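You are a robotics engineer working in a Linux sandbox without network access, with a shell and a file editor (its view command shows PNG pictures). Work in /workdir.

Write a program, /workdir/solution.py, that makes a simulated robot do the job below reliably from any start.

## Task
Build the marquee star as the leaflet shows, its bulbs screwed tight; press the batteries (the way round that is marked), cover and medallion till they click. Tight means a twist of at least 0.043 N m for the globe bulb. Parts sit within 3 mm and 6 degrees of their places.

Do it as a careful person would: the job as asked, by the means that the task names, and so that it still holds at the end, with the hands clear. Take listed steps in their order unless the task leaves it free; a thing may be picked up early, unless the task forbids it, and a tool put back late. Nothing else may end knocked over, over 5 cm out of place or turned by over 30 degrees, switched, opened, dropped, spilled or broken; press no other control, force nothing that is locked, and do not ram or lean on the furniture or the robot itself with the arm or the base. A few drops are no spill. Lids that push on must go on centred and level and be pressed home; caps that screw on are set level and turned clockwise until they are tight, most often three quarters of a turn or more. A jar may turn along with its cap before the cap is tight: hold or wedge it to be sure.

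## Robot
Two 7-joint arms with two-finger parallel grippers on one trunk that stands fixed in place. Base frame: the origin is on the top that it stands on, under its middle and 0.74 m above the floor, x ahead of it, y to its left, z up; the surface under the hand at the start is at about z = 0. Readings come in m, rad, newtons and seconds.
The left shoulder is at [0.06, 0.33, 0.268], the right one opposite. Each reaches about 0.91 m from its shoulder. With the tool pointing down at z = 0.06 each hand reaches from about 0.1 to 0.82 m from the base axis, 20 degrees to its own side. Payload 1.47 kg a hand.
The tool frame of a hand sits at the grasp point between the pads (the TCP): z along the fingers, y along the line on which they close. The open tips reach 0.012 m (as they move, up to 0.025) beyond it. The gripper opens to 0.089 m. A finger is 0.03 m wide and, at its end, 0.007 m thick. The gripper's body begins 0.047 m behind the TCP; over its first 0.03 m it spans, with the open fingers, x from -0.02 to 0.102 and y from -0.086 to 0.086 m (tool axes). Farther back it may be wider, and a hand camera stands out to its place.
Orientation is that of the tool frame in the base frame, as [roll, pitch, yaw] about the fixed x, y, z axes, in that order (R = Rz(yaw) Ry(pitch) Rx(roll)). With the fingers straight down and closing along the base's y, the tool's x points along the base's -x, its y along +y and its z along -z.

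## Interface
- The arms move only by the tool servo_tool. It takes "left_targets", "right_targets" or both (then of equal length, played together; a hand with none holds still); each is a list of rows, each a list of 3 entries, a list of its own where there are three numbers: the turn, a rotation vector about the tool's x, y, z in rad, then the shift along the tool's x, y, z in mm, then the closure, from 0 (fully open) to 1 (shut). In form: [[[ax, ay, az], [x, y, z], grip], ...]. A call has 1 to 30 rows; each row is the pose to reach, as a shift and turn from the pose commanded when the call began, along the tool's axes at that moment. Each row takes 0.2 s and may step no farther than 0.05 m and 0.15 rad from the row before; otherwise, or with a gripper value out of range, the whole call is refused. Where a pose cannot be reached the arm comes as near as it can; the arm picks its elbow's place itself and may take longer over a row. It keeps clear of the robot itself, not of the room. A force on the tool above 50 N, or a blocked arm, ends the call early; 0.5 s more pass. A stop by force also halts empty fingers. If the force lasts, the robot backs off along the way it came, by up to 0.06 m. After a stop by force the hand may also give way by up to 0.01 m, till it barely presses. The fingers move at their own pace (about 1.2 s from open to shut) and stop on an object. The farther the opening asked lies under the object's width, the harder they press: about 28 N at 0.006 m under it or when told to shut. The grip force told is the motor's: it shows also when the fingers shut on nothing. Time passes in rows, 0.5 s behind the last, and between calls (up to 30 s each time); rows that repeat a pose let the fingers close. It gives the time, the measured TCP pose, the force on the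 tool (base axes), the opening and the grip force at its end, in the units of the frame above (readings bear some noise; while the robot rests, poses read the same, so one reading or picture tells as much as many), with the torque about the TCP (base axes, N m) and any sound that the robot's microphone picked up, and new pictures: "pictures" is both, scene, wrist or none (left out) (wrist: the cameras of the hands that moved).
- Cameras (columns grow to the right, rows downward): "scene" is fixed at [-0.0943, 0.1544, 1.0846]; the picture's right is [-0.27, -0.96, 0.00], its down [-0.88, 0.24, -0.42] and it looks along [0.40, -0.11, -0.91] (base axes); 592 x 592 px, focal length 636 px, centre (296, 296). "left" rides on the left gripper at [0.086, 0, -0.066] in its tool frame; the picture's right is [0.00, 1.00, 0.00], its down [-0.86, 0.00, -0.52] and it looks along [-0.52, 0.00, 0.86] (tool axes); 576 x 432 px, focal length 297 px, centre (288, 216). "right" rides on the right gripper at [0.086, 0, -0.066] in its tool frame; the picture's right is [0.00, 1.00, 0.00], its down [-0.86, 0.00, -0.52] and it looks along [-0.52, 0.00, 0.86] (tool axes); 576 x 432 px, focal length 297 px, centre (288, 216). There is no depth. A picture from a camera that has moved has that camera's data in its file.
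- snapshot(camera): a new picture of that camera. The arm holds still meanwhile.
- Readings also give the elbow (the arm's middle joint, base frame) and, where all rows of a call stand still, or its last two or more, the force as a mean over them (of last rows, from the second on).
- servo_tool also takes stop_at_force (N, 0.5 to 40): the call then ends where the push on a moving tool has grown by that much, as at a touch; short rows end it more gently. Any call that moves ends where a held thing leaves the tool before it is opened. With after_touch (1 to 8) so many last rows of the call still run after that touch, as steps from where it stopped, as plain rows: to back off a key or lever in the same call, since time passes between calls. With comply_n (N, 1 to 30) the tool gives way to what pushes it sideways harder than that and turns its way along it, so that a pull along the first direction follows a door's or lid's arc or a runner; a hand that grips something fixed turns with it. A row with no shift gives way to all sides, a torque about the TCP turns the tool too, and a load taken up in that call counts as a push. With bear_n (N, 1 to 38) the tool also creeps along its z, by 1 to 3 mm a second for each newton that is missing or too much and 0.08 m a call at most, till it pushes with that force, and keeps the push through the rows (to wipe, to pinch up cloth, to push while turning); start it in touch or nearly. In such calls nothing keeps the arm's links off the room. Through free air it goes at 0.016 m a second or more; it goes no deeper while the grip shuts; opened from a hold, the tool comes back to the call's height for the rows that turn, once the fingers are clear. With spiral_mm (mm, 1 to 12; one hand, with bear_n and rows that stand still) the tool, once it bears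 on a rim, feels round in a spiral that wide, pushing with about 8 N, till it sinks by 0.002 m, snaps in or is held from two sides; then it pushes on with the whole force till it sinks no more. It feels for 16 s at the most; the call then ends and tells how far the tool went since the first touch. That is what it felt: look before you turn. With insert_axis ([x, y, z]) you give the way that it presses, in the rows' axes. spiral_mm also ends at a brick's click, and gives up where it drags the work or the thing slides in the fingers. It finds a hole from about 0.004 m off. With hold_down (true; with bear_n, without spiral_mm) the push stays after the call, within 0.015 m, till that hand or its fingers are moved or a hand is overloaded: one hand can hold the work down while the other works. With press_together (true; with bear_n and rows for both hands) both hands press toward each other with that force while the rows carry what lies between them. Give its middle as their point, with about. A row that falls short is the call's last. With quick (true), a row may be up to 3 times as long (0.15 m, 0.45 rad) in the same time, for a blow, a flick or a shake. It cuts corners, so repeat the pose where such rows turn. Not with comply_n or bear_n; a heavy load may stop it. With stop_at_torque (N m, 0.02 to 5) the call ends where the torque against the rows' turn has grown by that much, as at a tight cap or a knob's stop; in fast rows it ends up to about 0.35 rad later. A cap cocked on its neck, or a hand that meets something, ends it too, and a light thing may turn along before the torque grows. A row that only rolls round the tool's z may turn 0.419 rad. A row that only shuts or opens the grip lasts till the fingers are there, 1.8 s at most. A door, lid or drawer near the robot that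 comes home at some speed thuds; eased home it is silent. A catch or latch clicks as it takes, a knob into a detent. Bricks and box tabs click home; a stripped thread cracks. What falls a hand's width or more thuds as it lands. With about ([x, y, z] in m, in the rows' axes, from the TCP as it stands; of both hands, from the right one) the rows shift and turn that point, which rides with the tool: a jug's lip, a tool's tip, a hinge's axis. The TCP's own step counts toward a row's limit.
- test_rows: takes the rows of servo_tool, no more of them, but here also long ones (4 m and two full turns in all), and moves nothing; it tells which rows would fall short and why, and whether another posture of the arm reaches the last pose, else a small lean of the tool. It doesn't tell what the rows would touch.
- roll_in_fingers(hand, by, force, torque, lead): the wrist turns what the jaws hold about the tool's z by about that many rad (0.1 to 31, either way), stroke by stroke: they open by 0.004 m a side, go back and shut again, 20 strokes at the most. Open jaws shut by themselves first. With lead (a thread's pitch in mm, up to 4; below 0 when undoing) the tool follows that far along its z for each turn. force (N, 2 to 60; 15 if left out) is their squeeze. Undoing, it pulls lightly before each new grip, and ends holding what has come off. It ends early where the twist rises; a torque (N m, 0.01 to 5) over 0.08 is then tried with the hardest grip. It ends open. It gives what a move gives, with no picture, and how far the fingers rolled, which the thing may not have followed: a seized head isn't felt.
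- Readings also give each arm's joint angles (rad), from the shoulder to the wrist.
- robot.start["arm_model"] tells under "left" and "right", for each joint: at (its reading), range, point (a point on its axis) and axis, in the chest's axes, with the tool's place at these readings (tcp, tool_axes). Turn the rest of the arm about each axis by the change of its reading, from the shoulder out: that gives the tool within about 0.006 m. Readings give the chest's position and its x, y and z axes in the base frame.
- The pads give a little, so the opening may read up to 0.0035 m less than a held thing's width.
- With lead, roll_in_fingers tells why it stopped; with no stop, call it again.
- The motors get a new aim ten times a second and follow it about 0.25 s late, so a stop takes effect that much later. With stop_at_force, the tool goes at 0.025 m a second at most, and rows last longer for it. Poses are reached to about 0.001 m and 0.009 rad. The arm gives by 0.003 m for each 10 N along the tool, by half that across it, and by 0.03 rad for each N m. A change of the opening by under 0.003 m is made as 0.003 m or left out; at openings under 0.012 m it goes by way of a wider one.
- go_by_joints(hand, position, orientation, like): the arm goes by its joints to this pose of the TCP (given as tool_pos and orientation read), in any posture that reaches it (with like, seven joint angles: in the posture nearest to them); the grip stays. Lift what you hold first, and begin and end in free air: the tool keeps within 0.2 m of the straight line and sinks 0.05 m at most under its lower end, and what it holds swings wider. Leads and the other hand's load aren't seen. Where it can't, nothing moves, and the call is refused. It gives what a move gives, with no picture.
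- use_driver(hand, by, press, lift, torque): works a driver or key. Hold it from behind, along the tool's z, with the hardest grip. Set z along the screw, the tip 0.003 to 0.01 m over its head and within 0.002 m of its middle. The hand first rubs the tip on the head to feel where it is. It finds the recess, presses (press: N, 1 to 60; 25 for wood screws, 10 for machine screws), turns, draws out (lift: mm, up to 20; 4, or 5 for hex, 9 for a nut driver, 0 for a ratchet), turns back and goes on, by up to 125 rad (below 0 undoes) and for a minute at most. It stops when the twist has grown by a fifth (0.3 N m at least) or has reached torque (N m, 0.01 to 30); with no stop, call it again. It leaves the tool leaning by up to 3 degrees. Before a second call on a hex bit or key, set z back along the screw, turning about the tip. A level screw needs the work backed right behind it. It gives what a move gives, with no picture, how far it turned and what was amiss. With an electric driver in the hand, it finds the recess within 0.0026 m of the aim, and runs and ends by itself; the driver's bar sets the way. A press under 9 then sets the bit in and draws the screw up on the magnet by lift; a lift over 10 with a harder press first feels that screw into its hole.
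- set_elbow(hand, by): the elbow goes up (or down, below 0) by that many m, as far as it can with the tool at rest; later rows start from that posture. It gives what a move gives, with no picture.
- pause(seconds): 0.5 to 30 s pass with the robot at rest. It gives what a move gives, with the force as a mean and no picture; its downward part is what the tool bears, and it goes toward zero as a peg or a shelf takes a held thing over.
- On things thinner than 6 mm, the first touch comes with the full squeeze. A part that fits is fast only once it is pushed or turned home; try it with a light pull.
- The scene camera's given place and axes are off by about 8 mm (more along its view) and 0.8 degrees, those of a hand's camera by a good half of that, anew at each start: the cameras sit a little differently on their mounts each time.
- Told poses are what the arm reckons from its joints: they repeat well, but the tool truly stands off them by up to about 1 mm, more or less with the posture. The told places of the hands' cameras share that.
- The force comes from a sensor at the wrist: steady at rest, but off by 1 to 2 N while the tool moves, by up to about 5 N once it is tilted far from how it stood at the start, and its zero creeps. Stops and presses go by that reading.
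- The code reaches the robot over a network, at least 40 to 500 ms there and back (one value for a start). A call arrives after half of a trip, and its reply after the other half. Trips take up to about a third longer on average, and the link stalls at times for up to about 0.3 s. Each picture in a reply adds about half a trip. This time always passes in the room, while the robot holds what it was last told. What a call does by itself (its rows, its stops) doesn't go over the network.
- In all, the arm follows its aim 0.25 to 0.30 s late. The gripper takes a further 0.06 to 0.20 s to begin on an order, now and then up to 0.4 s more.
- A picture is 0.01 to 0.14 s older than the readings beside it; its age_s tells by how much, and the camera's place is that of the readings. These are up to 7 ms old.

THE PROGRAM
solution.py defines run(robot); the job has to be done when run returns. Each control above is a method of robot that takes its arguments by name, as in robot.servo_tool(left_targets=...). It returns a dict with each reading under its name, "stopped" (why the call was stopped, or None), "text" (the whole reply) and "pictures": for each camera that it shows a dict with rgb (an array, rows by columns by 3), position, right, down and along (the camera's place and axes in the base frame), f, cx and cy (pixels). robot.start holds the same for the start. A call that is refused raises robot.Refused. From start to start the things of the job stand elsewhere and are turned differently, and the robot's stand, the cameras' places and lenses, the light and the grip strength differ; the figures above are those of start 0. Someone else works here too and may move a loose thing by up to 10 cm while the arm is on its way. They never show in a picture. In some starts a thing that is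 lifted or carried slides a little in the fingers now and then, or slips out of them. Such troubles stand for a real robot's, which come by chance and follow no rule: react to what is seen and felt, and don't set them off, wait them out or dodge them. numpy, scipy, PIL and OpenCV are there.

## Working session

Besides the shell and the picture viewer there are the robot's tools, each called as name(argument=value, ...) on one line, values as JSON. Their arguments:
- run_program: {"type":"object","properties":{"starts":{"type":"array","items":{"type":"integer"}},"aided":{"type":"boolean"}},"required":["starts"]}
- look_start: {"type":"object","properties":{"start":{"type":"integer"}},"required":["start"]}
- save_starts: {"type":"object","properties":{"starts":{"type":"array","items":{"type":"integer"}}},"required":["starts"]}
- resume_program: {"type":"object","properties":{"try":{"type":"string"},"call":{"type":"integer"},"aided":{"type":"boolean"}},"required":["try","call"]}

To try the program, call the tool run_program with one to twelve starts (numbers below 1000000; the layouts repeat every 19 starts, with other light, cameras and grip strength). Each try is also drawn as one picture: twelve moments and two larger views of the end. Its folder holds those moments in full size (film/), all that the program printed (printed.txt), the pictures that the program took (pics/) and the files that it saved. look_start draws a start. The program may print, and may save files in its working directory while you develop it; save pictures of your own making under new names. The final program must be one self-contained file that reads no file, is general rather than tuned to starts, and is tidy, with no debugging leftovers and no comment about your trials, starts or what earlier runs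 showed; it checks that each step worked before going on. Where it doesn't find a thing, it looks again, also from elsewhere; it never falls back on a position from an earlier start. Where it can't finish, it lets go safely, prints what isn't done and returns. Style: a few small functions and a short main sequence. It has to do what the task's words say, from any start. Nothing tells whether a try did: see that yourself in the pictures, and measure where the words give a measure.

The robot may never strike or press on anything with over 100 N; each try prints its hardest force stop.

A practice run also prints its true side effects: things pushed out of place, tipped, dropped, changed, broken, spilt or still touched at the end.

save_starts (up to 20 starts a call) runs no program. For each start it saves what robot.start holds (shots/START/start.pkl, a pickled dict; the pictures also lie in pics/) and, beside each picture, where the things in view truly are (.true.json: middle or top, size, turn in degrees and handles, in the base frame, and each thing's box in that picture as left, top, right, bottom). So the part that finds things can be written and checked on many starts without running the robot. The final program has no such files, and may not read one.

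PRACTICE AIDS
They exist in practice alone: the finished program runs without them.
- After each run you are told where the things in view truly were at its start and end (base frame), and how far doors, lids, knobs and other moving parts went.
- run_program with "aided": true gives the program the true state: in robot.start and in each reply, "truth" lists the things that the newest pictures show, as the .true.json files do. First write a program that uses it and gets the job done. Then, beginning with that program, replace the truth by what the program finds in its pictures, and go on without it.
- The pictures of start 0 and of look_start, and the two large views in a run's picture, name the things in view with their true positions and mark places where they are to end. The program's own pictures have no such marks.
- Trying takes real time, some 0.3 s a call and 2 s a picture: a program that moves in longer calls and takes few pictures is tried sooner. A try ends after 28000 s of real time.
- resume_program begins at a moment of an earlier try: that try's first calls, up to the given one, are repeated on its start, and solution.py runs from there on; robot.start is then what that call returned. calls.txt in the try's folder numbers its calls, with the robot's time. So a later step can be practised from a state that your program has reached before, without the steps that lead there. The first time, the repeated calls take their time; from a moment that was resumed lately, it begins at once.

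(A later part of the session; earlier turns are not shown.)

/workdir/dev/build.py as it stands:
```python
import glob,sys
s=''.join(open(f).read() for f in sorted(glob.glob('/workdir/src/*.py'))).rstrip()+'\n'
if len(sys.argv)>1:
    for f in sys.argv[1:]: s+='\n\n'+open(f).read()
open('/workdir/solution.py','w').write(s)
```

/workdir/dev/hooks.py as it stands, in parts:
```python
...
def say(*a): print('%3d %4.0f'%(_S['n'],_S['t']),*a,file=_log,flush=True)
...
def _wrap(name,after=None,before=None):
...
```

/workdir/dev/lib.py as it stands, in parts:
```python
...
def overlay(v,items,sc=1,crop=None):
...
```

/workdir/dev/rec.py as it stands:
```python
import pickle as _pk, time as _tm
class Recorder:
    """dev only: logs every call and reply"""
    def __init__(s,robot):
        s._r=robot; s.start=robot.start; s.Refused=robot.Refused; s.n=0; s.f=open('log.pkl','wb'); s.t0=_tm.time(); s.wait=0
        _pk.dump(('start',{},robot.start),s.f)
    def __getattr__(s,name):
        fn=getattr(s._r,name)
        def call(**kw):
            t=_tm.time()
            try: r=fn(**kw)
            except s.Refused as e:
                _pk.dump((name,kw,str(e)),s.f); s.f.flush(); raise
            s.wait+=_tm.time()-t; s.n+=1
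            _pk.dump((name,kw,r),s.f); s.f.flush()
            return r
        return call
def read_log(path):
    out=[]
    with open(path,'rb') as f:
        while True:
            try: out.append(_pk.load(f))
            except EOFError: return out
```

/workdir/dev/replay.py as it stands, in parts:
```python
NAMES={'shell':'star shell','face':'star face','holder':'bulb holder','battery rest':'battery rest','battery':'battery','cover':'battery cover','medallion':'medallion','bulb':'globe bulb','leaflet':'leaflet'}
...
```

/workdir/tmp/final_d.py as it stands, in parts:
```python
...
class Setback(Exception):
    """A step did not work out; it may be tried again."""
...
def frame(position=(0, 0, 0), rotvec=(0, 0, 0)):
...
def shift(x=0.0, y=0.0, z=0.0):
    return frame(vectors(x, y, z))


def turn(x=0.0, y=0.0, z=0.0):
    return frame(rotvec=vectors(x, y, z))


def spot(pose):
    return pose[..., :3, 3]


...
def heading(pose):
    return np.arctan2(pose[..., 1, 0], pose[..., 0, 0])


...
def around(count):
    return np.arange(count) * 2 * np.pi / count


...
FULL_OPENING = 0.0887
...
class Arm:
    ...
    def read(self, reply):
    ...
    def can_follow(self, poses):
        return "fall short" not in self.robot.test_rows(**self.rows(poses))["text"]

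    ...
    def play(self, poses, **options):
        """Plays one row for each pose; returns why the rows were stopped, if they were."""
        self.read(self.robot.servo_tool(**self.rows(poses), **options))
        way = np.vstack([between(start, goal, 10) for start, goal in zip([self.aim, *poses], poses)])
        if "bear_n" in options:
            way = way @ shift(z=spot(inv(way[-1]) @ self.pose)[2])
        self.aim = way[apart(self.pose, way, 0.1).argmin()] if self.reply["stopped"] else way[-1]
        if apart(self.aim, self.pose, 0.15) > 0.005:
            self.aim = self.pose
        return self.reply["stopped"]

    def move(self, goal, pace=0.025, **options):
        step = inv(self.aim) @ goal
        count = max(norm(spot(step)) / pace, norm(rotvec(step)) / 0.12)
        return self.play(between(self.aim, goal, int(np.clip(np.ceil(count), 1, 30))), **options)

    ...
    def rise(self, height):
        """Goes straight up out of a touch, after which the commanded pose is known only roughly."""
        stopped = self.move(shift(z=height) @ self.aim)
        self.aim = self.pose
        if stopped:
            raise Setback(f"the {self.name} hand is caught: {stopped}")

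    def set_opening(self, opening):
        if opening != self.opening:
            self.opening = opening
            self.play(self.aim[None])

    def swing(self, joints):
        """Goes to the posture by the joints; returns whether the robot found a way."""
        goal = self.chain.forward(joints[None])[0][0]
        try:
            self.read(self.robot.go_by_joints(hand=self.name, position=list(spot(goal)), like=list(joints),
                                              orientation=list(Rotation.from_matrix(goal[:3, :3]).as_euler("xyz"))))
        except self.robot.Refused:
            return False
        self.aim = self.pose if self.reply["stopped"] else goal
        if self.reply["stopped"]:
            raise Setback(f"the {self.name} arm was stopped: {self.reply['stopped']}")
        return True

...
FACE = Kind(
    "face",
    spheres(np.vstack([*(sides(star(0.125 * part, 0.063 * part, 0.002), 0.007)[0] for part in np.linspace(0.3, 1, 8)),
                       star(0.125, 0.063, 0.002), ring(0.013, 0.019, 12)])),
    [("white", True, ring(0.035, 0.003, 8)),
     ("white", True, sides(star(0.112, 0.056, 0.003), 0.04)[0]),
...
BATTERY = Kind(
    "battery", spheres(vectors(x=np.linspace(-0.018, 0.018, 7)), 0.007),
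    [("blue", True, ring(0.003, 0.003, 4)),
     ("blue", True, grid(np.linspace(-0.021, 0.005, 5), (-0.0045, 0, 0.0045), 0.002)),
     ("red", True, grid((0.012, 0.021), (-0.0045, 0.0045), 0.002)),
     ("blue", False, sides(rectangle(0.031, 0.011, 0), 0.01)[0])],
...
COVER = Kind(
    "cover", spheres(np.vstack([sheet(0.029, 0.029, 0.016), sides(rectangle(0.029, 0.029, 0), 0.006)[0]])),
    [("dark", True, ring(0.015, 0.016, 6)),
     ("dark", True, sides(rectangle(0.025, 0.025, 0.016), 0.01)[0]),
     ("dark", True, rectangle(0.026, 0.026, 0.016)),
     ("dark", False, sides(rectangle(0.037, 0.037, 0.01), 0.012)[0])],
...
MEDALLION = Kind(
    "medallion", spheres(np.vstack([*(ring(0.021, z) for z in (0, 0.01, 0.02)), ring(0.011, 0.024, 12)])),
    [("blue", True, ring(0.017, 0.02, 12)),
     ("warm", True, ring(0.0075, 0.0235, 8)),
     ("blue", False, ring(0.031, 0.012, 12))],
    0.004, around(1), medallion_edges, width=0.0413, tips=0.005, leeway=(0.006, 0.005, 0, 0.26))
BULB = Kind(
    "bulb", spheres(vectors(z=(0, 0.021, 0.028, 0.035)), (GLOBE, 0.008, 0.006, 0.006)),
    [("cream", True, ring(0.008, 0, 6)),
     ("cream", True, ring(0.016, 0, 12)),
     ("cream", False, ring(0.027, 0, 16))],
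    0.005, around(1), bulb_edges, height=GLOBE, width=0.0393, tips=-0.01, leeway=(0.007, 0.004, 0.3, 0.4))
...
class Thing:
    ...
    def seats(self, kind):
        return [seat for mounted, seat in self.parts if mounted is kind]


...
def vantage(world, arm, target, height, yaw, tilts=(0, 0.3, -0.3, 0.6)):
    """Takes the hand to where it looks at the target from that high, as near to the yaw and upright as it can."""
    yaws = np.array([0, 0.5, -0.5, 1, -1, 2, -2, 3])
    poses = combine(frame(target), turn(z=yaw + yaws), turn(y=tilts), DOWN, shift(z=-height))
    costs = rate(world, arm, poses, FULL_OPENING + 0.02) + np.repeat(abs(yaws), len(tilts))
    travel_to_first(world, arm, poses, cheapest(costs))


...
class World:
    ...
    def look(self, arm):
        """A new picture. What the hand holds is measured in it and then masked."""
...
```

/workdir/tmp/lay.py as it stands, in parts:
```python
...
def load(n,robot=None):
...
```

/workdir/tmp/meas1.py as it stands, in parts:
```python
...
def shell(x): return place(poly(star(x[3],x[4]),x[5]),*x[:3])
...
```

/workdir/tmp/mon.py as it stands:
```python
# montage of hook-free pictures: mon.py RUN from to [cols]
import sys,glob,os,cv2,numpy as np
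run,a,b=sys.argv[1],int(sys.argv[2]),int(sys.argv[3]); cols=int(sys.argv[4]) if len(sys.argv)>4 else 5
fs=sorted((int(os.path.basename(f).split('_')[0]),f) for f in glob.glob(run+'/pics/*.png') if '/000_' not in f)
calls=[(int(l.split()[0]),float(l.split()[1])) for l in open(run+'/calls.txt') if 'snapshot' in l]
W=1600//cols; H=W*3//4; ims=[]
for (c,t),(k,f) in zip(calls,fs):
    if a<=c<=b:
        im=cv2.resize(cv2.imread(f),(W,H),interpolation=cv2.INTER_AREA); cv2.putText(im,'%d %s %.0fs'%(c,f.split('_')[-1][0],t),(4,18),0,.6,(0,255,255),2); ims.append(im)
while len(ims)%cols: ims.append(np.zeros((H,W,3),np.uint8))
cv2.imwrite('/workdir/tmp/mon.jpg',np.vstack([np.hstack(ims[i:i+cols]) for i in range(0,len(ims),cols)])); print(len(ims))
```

View /workdir/tmp/mon1.jpg

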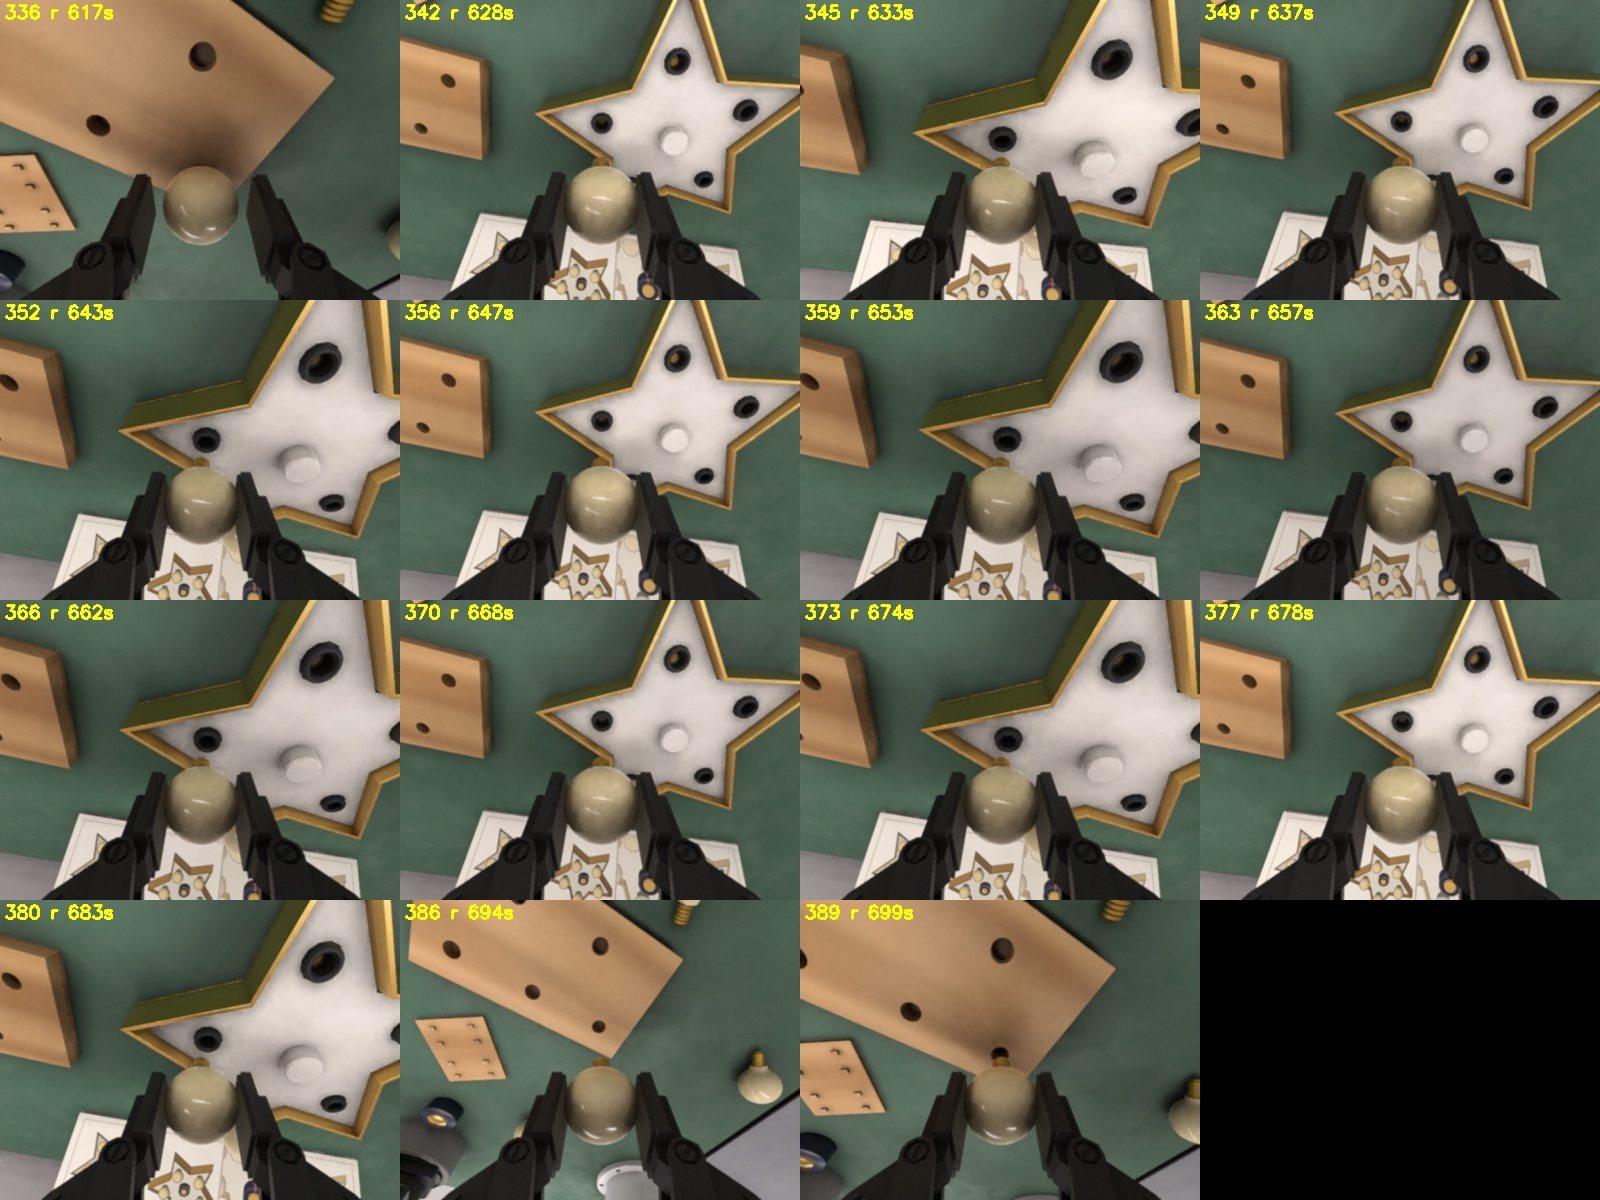

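View /workdir/tmp/mon2.jpg

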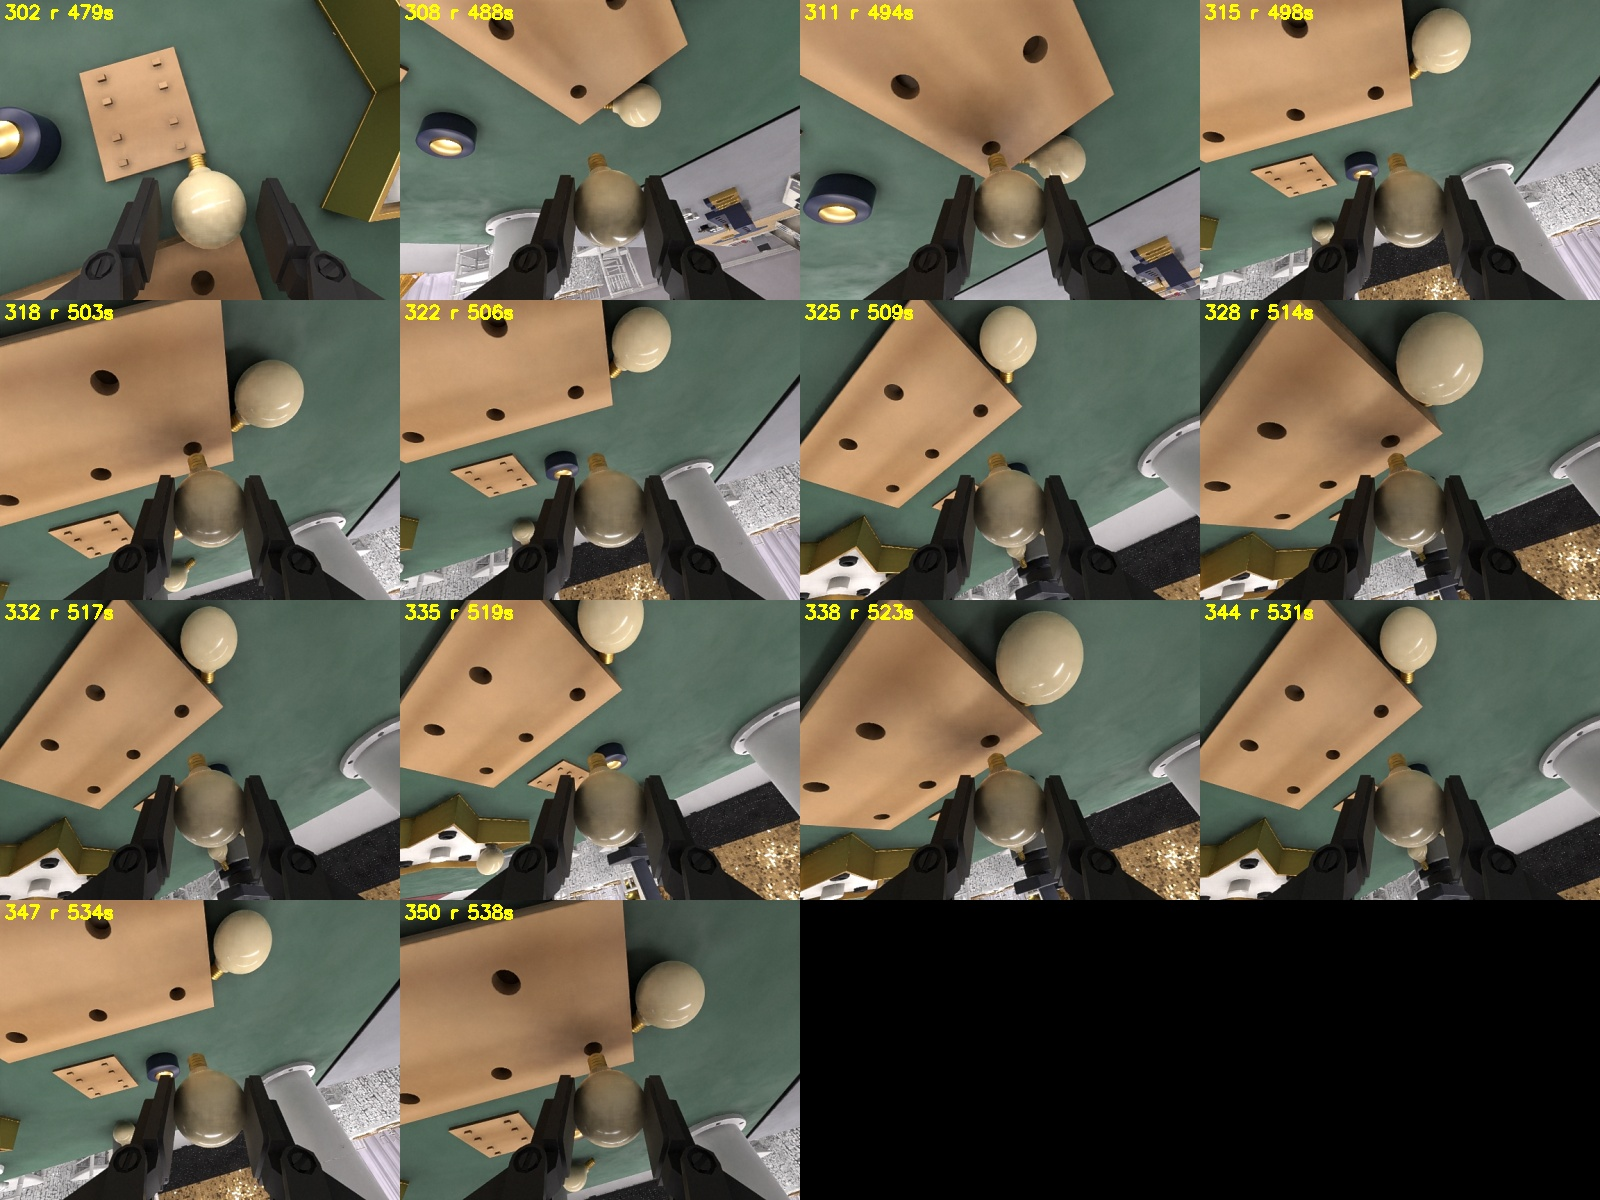

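```bash
cd /workdir && python tmp/mon.py runs/032_start120 325 400 6; cp tmp/mon.jpg tmp/mon1.jpg; sed -n 325,360p runs/032_start120/calls.txt | sed 's/go_by_joints/J/;s/servo_tool/S/;s/snapshot/PIC/;s/test_rows/t/' | tr '\n' ';'; echo; sed -n 150,168p runs/032_start122/calls.txt | sed 's/go_by_joints/J/;s/servo_tool/S/;s/snapshot/PIC/;s/test_rows/t/' | tr '\n' ';'; grep -l "left the tool" runs/*/printed.txt runs/*/dev.txt 2>/dev/null | tr '\n' ' '; grep -h "left the tool\|left the fingers" runs/*/dev.txt | cut -c1-150
```

```text
18
325 449.5 s S;326 450.7 s S;327 452.5 s S;328 457.8 s J;329 457.9 s t;330 457.9 s PIC;331 459.6 s J;332 459.6 s t;333 460.6 s S;334 463.2 s S;335 463.2 s PIC;336 465.3 s S;337 466.5 s S;338 467.7 s S;339 472.1 s J;340 472.1 s t;341 472.2 s PIC;342 473.2 s S;343 476.1 s S;344 476.1 s PIC;345 477.3 s S;346 479.1 s S;347 481.5 s S;348 483.4 s J;349 483.4 s t;350 486.4 s S;351 489.3 s S;352 490.3 s S;353 491.5 s S;354 493.6 s J;355 495.4 s J;356 498.1 s J;357 498.2 s t;358 498.2 s PIC;359 499.6 s J;360 499.7 s t;
150 213.6 s J;151 213.7 s t;152 213.8 s PIC;153 215.0 s J;154 215.1 s t;155 215.9 s S;156 218.3 s S;157 218.4 s PIC;158 220.0 s S;159 221.4 s S;160 222.7 s S;161 224.2 s J;162 226.1 s S;163 227.3 s S;164 230.3 s S;165 233.5 s J;166 233.6 s t;167 233.6 s PIC;168 235.1 s J;runs/004_start0/printed.txt runs/016_start20/printed.txt runs/016_start30/printed.txt runs/020_start42/printed.txt runs/026_start116/printed.txt runs/032_start122/printed.txt runs/032_start125/printed.txt runs/015_start13/dev.txt runs/015_start15/dev.txt runs/016_start20/dev.txt runs/016_start30/dev.txt 999 1824     r go_by_joints z 151.1 w 10.8 F 0.6 -0.3 -0.5 Tz 0.01 q7 -1.88 stopped (right hand): the held thing left the tool; the commanded pose is 
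999 1824 SETBACK in travel : the right arm was stopped: stopped (right hand): the held thing left the tool; the commanded pose is now the measured one
1003 1834 SETBACK in lower : the bulb has left the fingers
1036 1878 SETBACK in measure_hold : the bulb has left the fingers
1021 1929     l go_by_joints z 199.2 w 0.4 F 1.1 0.1 -1.1 Tz -0.05 q7 -2.38 stopped (left hand): the held thing left the tool; the commanded pose is n
1021 1929 SETBACK in travel : the left arm was stopped: stopped (left hand): the held thing left the tool; the commanded pose is now the measured one
1025 1933 SETBACK in measure_hold : the bulb has left the fingers
 70  124     l {'stop_at_force': 8} z 46.7 w 0.0 F 0.4 0.1 0.0 Tz -0.02 q7 -0.26 row 4 (left hand): the held thing left the tool; the commanded pose i
 70  124 SETBACK in fit_battery : the left hand did not get there: stopped in row 4 (left hand): the held thing left the tool; the commanded pose is n
175  276     l servo_tool z 100.0 w 0.0 F -0.1 0.2 0.0 Tz 0.01 q7 -1.72 row 3 (left hand): the held thing left the tool; the commanded pose is now 
175  276 SETBACK in fit_face : the left hand did not get there: stopped in row 3 (left hand): the held thing left the tool; the commanded pose is now 
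```

View /workdir/tmp/mon1.jpg

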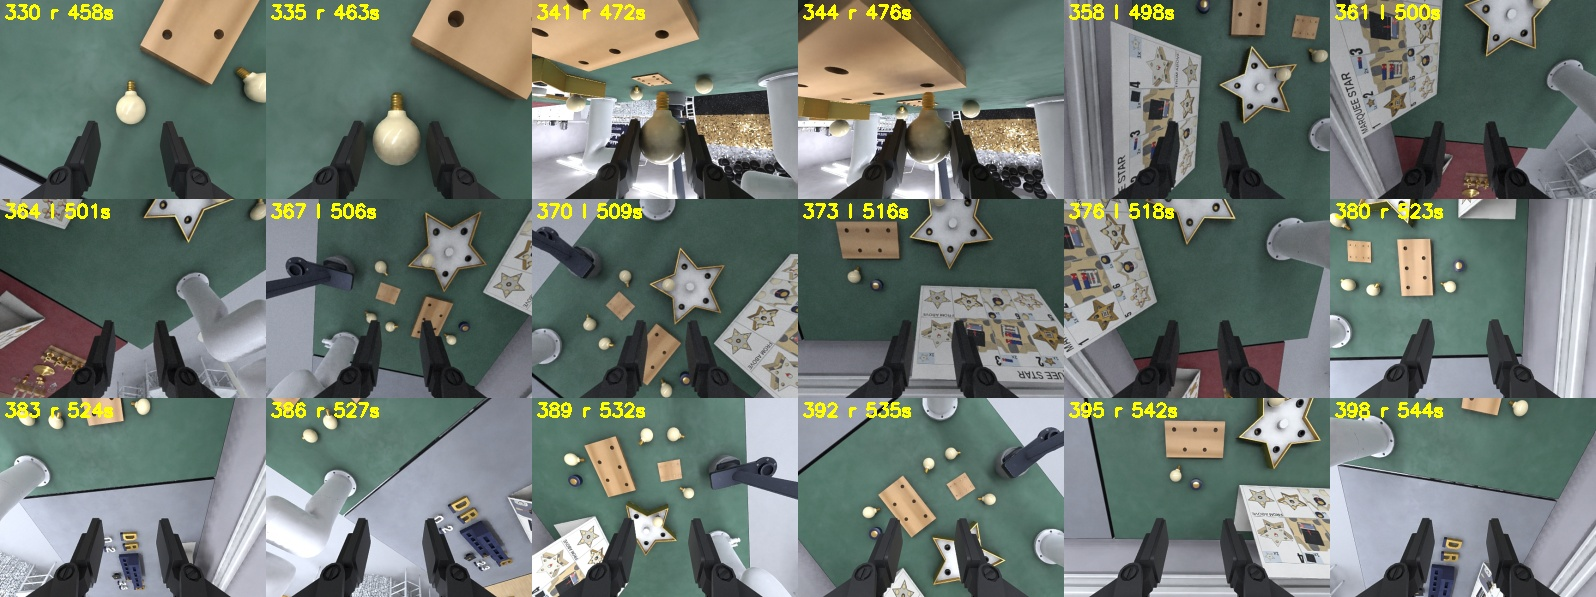

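```bash
cd /workdir && cat dev/lib.py | head -40 && cat tmp/y7.py && python - <<'E'
import pickle
exec(open('/workdir/dev/rec.py').read())
L=read_log('/workdir/runs/030_start116/log.pkl')
for n,k,r in L[::-1]:
    if n=='snapshot':
        for t in r['truth']: print(t)
        break
E
```

```text
import glob,pickle,json,sys,time
for _f in sorted(glob.glob('/workdir/src/*.py')): exec(compile(open(_f).read(),_f,'exec'))
exec(open('/workdir/dev/rec.py').read())
np.set_printoptions(precision=1,suppress=True,linewidth=170)
class FakeArm:
    def __init__(s,pose,width,mount=np.eye(4),doubt=0.001): s.pose=pose;s.width=width;s.mount=mount;s.doubt=doubt
def old(f,fix=None):
    d=pickle.load(open(f,'rb'));T=np.eye(4);T[:3,:3]=d['R'];T[:3,3]=d['p']
    v=View(d['pic'],FakeArm(T,d['w'],np.eye(4) if fix is None else frame(fix[:3],fix[3:6]),0.008 if fix is None else 0.001));v.rgb=d['pic']['rgb'];return v
PAL={'table':(0,90,0),'white':(255,255,255),'cream':(255,255,0),'wood':(160,100,60),'gold':(255,140,0),'dark':(255,0,255),'blue':(0,0,255),'red':(255,0,0)}
def classes(v):
    o=sum(v.colours[k][...,None]*np.array(c) for k,c in PAL.items())/np.maximum(1,sum(v.colours[k] for k in PAL))[...,None]
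    return (o*(0.35+0.65*v.open[...,None])).astype(np.uint8)[...,::-1]
def overlay(v,items,sc=1,crop=None):
    im=cv2.resize((np.clip(v.image/2.6,0,1)**0.8*255).astype(np.uint8)[...,::-1],None,fx=sc,fy=sc,interpolation=cv2.INTER_CUBIC)
    for kind,pose in items:
        rel=inv(v.camera)@pose
        if kind.edges:
            P,E_,N=v.edges(kind,rel,2);px=v.pixels(apply(rel,P));good=abs(np.nan_to_num(((px-E_)*N).sum(1),nan=9))<1
        else: px=v.pixels(apply(rel,kind.solid[::3,:3]));good=np.ones(len(px),bool)
        for p,g in zip(px,good): cv2.circle(im,tuple(((p.clip(-999,999)+.5)*sc-.5).round().astype(int)),1,(255,255,0) if g else (255,0,255),-1)
    if crop:
        c=((v.pixels(spot(inv(v.camera)@items[0][1]))+.5)*sc).astype(int).clip(0,(576*sc,432*sc));h=crop//2
        im=cv2.copyMakeBorder(im,h,h,h,h,0)[c[1]:c[1]+crop,c[0]:c[0]+crop]
    return im
def sheet_out(ims,cols,sc=1):
    ims=list(ims)+[ims[0]*0]*(-len(ims)%cols)
    M=np.vstack([np.hstack(ims[k:k+cols]) for k in range(0,len(ims),cols)])
    cv2.imwrite('/workdir/tmp/m.png',cv2.resize(M,None,fx=sc,fy=sc,interpolation=3) if sc!=1 else M)
def show(T): return np.r_[spot(T)*1000,np.degrees(Rotation.from_matrix(T[:3,:3]).as_euler('xyz'))]
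import sys; A=sys.argv[1:]; sys.argv=sys.argv[:1]
exec(open('/workdir/tmp/y5.py').read())
for run in A:
    w,groups=load_run(run); w.handled={COVER,MEDALLION}
    for f,v,T in groups:
        if not f: v=v[:4]; T=T[:4]
        for k in (COVER,MEDALLION):
            t=[x for tt in T for x in tt if x['name']==NAMES[k.name]]
            if not f and (not t or norm(spot(v[0].tool)-t[0]['centre'])>0.15): continue
            t0=time.process_time(); C=sorted(candidates(w,v,k,1),key=lambda e:-e[0]); 
            D=[]
            for m,th in C:
                if not any(o.kind is th.kind and apart(o.pose,th.pose)<0.005 for _,o in D): D.append((m,th))
            print('far  ' if f else 'close',k.name[:5],t and (np.round(t[0]['centre'],3)*1000,t[0]['yaw'],t[0]['tilt']),'|',' | '.join('%d %.2f %s'%(POSTURES[k].index(th.kind),m,show(th.pose)[[0,1,5]].round()) for m,th in D[:3]),'%.0fs'%(time.process_time()-t0))
{'name': 'star shell', 'centre': [0.292, 0.252, 0.021], 'size': [0.257, 0.244, 0.042], 'yaw': 9.0, 'tilt': 0, 'foot_top_z': [0.0, 0.042]}
{'name': 'star face', 'centre': [0.233, 0.551, 0.01], 'size': [0.238, 0.226, 0.019], 'yaw': -164.0, 'tilt': 0, 'foot_top_z': [0.0, 0.019]}
{'name': 'battery', 'centre': [0.296, 0.224, 0.013], 'size': [0.05, 0.014, 0.014], 'yaw': 9.0, 'tilt': 8, 'foot_top_z': [0.005, 0.021]}
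{'name': 'battery', 'centre': [0.292, 0.254, 0.013], 'size': [0.05, 0.014, 0.014], 'yaw': 9.0, 'tilt': 9, 'foot_top_z': [0.005, 0.021]}
{'name': 'battery cover', 'centre': [0.294, 0.239, 0.018], 'size': [0.058, 0.058, 0.016], 'yaw': 9.0, 'tilt': 0, 'foot_top_z': [0.01, 0.026]}
{'name': 'globe bulb', 'centre': [0.211, -0.189, 0.016], 'size': [0.04, 0.04, 0.06], 'yaw': -31.0, 'tilt': 67, 'foot_top_z': [-0.017, 0.049]}
{'name': 'globe bulb', 'centre': [0.027, 0.133, 0.016], 'size': [0.04, 0.04, 0.06], 'yaw': 129.0, 'tilt': 67, 'foot_top_z': [-0.017, 0.049]}
{'name': 'globe bulb', 'centre': [0.322, -0.278, 0.016], 'size': [0.04, 0.04, 0.06], 'yaw': 3.0, 'tilt': 67, 'foot_top_z': [-0.017, 0.049]}
{'name': 'globe bulb', 'centre': [0.445, -0.11, 0.016], 'size': [0.04, 0.04, 0.06], 'yaw': -74.0, 'tilt': 67, 'foot_top_z': [-0.017, 0.049]}
{'name': 'globe bulb', 'centre': [0.083, -0.183, 0.016], 'size': [0.04, 0.04, 0.06], 'yaw': 95.0, 'tilt': 67, 'foot_top_z': [-0.014, 0.046]}
{'name': 'medallion', 'centre': [0.098, -0.11, 0.013], 'size': [0.042, 0.042, 0.025], 'yaw': 156.0, 'tilt': 0, 'foot_top_z': [0.0, 0.025]}
{'name': 'battery rest', 'centre': [0.202, 0.028, 0.004], 'size': [0.07, 0.08, 0.007], 'yaw': -81.0, 'tilt': 0, 'foot_top_z': [0.0, 0.007]}
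{'name': 'leaflet', 'centre': [0.588, 0.318, 0.133], 'size': [0.42, 0.193, 0.265], 'yaw': -88.0, 'tilt': 0, 'foot_top_z': [0.0, 0.265]}
{'name': 'bulb holder', 'centre': [0.332, -0.055, 0.01], 'size': [0.19, 0.11, 0.019], 'yaw': -90.0, 'tilt': 0, 'foot_top_z': [0.0, 0.019]}
```

```bash
cd /workdir && cat > dev/drop.py <<'E'
# dev only: lets each part fall once from over its seat; bulbs are skipped
_D={'done':set()}
_ORDER=[BATTERY,COVER,FACE,MEDALLION]
_lu=line_up
def line_up(w,arm,base,seats):
    k=arm.load.kind
    if 'rng' not in _D:
        _D['rng']=np.random.default_rng(int(abs(sum(w.robot.start['left_joint angles'])+sum(w.robot.start['right_joint angles'])+float(w.robot.start['pictures']['scene']['rgb'].sum()))*1000)+SALT)
        _D['done']=set(_ORDER[:_D['rng'].choice(FIRST)])
        _D['second']=_D['rng'].random()<0.5
    seat=_lu(w,arm,base,seats)
    if k in _ORDER and k not in _D['done'] and (k is not BATTERY or _D['second']==bool(w.shell.seats(BATTERY))):
        g=_D['rng']; _D['done'].add(k); h=g.uniform(0,0.05); off=g.normal(0,0.003+0.2*h,2)
        arm.rise(0.03); arm.move(frame((*off,h-0.03+0.005))@arm.aim@turn(z=g.normal(0,3*h)))
        arm.set_opening(k.width+0.012); arm.load=None; arm.rise(0.06)
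        say('DROPPED',k.name,'h %.0f'%(1000*(h+.025)),off*1000)
        _D['look']=k
        raise Setback('dropped')
    return seat
_sv=survey
def survey(w,st):
    _sv(w,st)
    k=_D.pop('look',None)
    if k:
        if RECORD:
            arm=sorted(w.arms,key=lambda arm:abs(norm(spot(w.shell.pose)-arm.chain.shoulder)-0.5))[0]; arm.set_opening(FULL_OPENING)
            say('CLOSE',k.name)
            for yaw in around(4):
                vantage(w,arm,spot(w.shell.pose@shift(z=0.03)),0.1,heading(w.shell.pose)+yaw,(0,-0.3)); v=w.look(arm)
                cv2.imwrite('close_%s_%d.jpg'%(k.name,_S['pic']),overlay(v,[]))
        say('TRUTH',[(t['name'],(np.array(t['centre'])*1000).round().tolist(),t['yaw'],t['tilt']) for t in _S['truth'] if t['name'] in (NAMES[k.name],'star shell')])
_std=still_to_do
def still_to_do(w): return [k for k in _std(w) if k is not BULB]
for _n in ('tip_over','examine','draw_in'): _wrap(_n,None,lambda *a,_n=_n:say('==',_n))
ATTEMPTS=3
SALT,FIRST,RECORD=0,[0,0,1,1,2,3],True
E
python dev/build.py dev/hooks.py dev/drop.py
```

```text
(no output)
```

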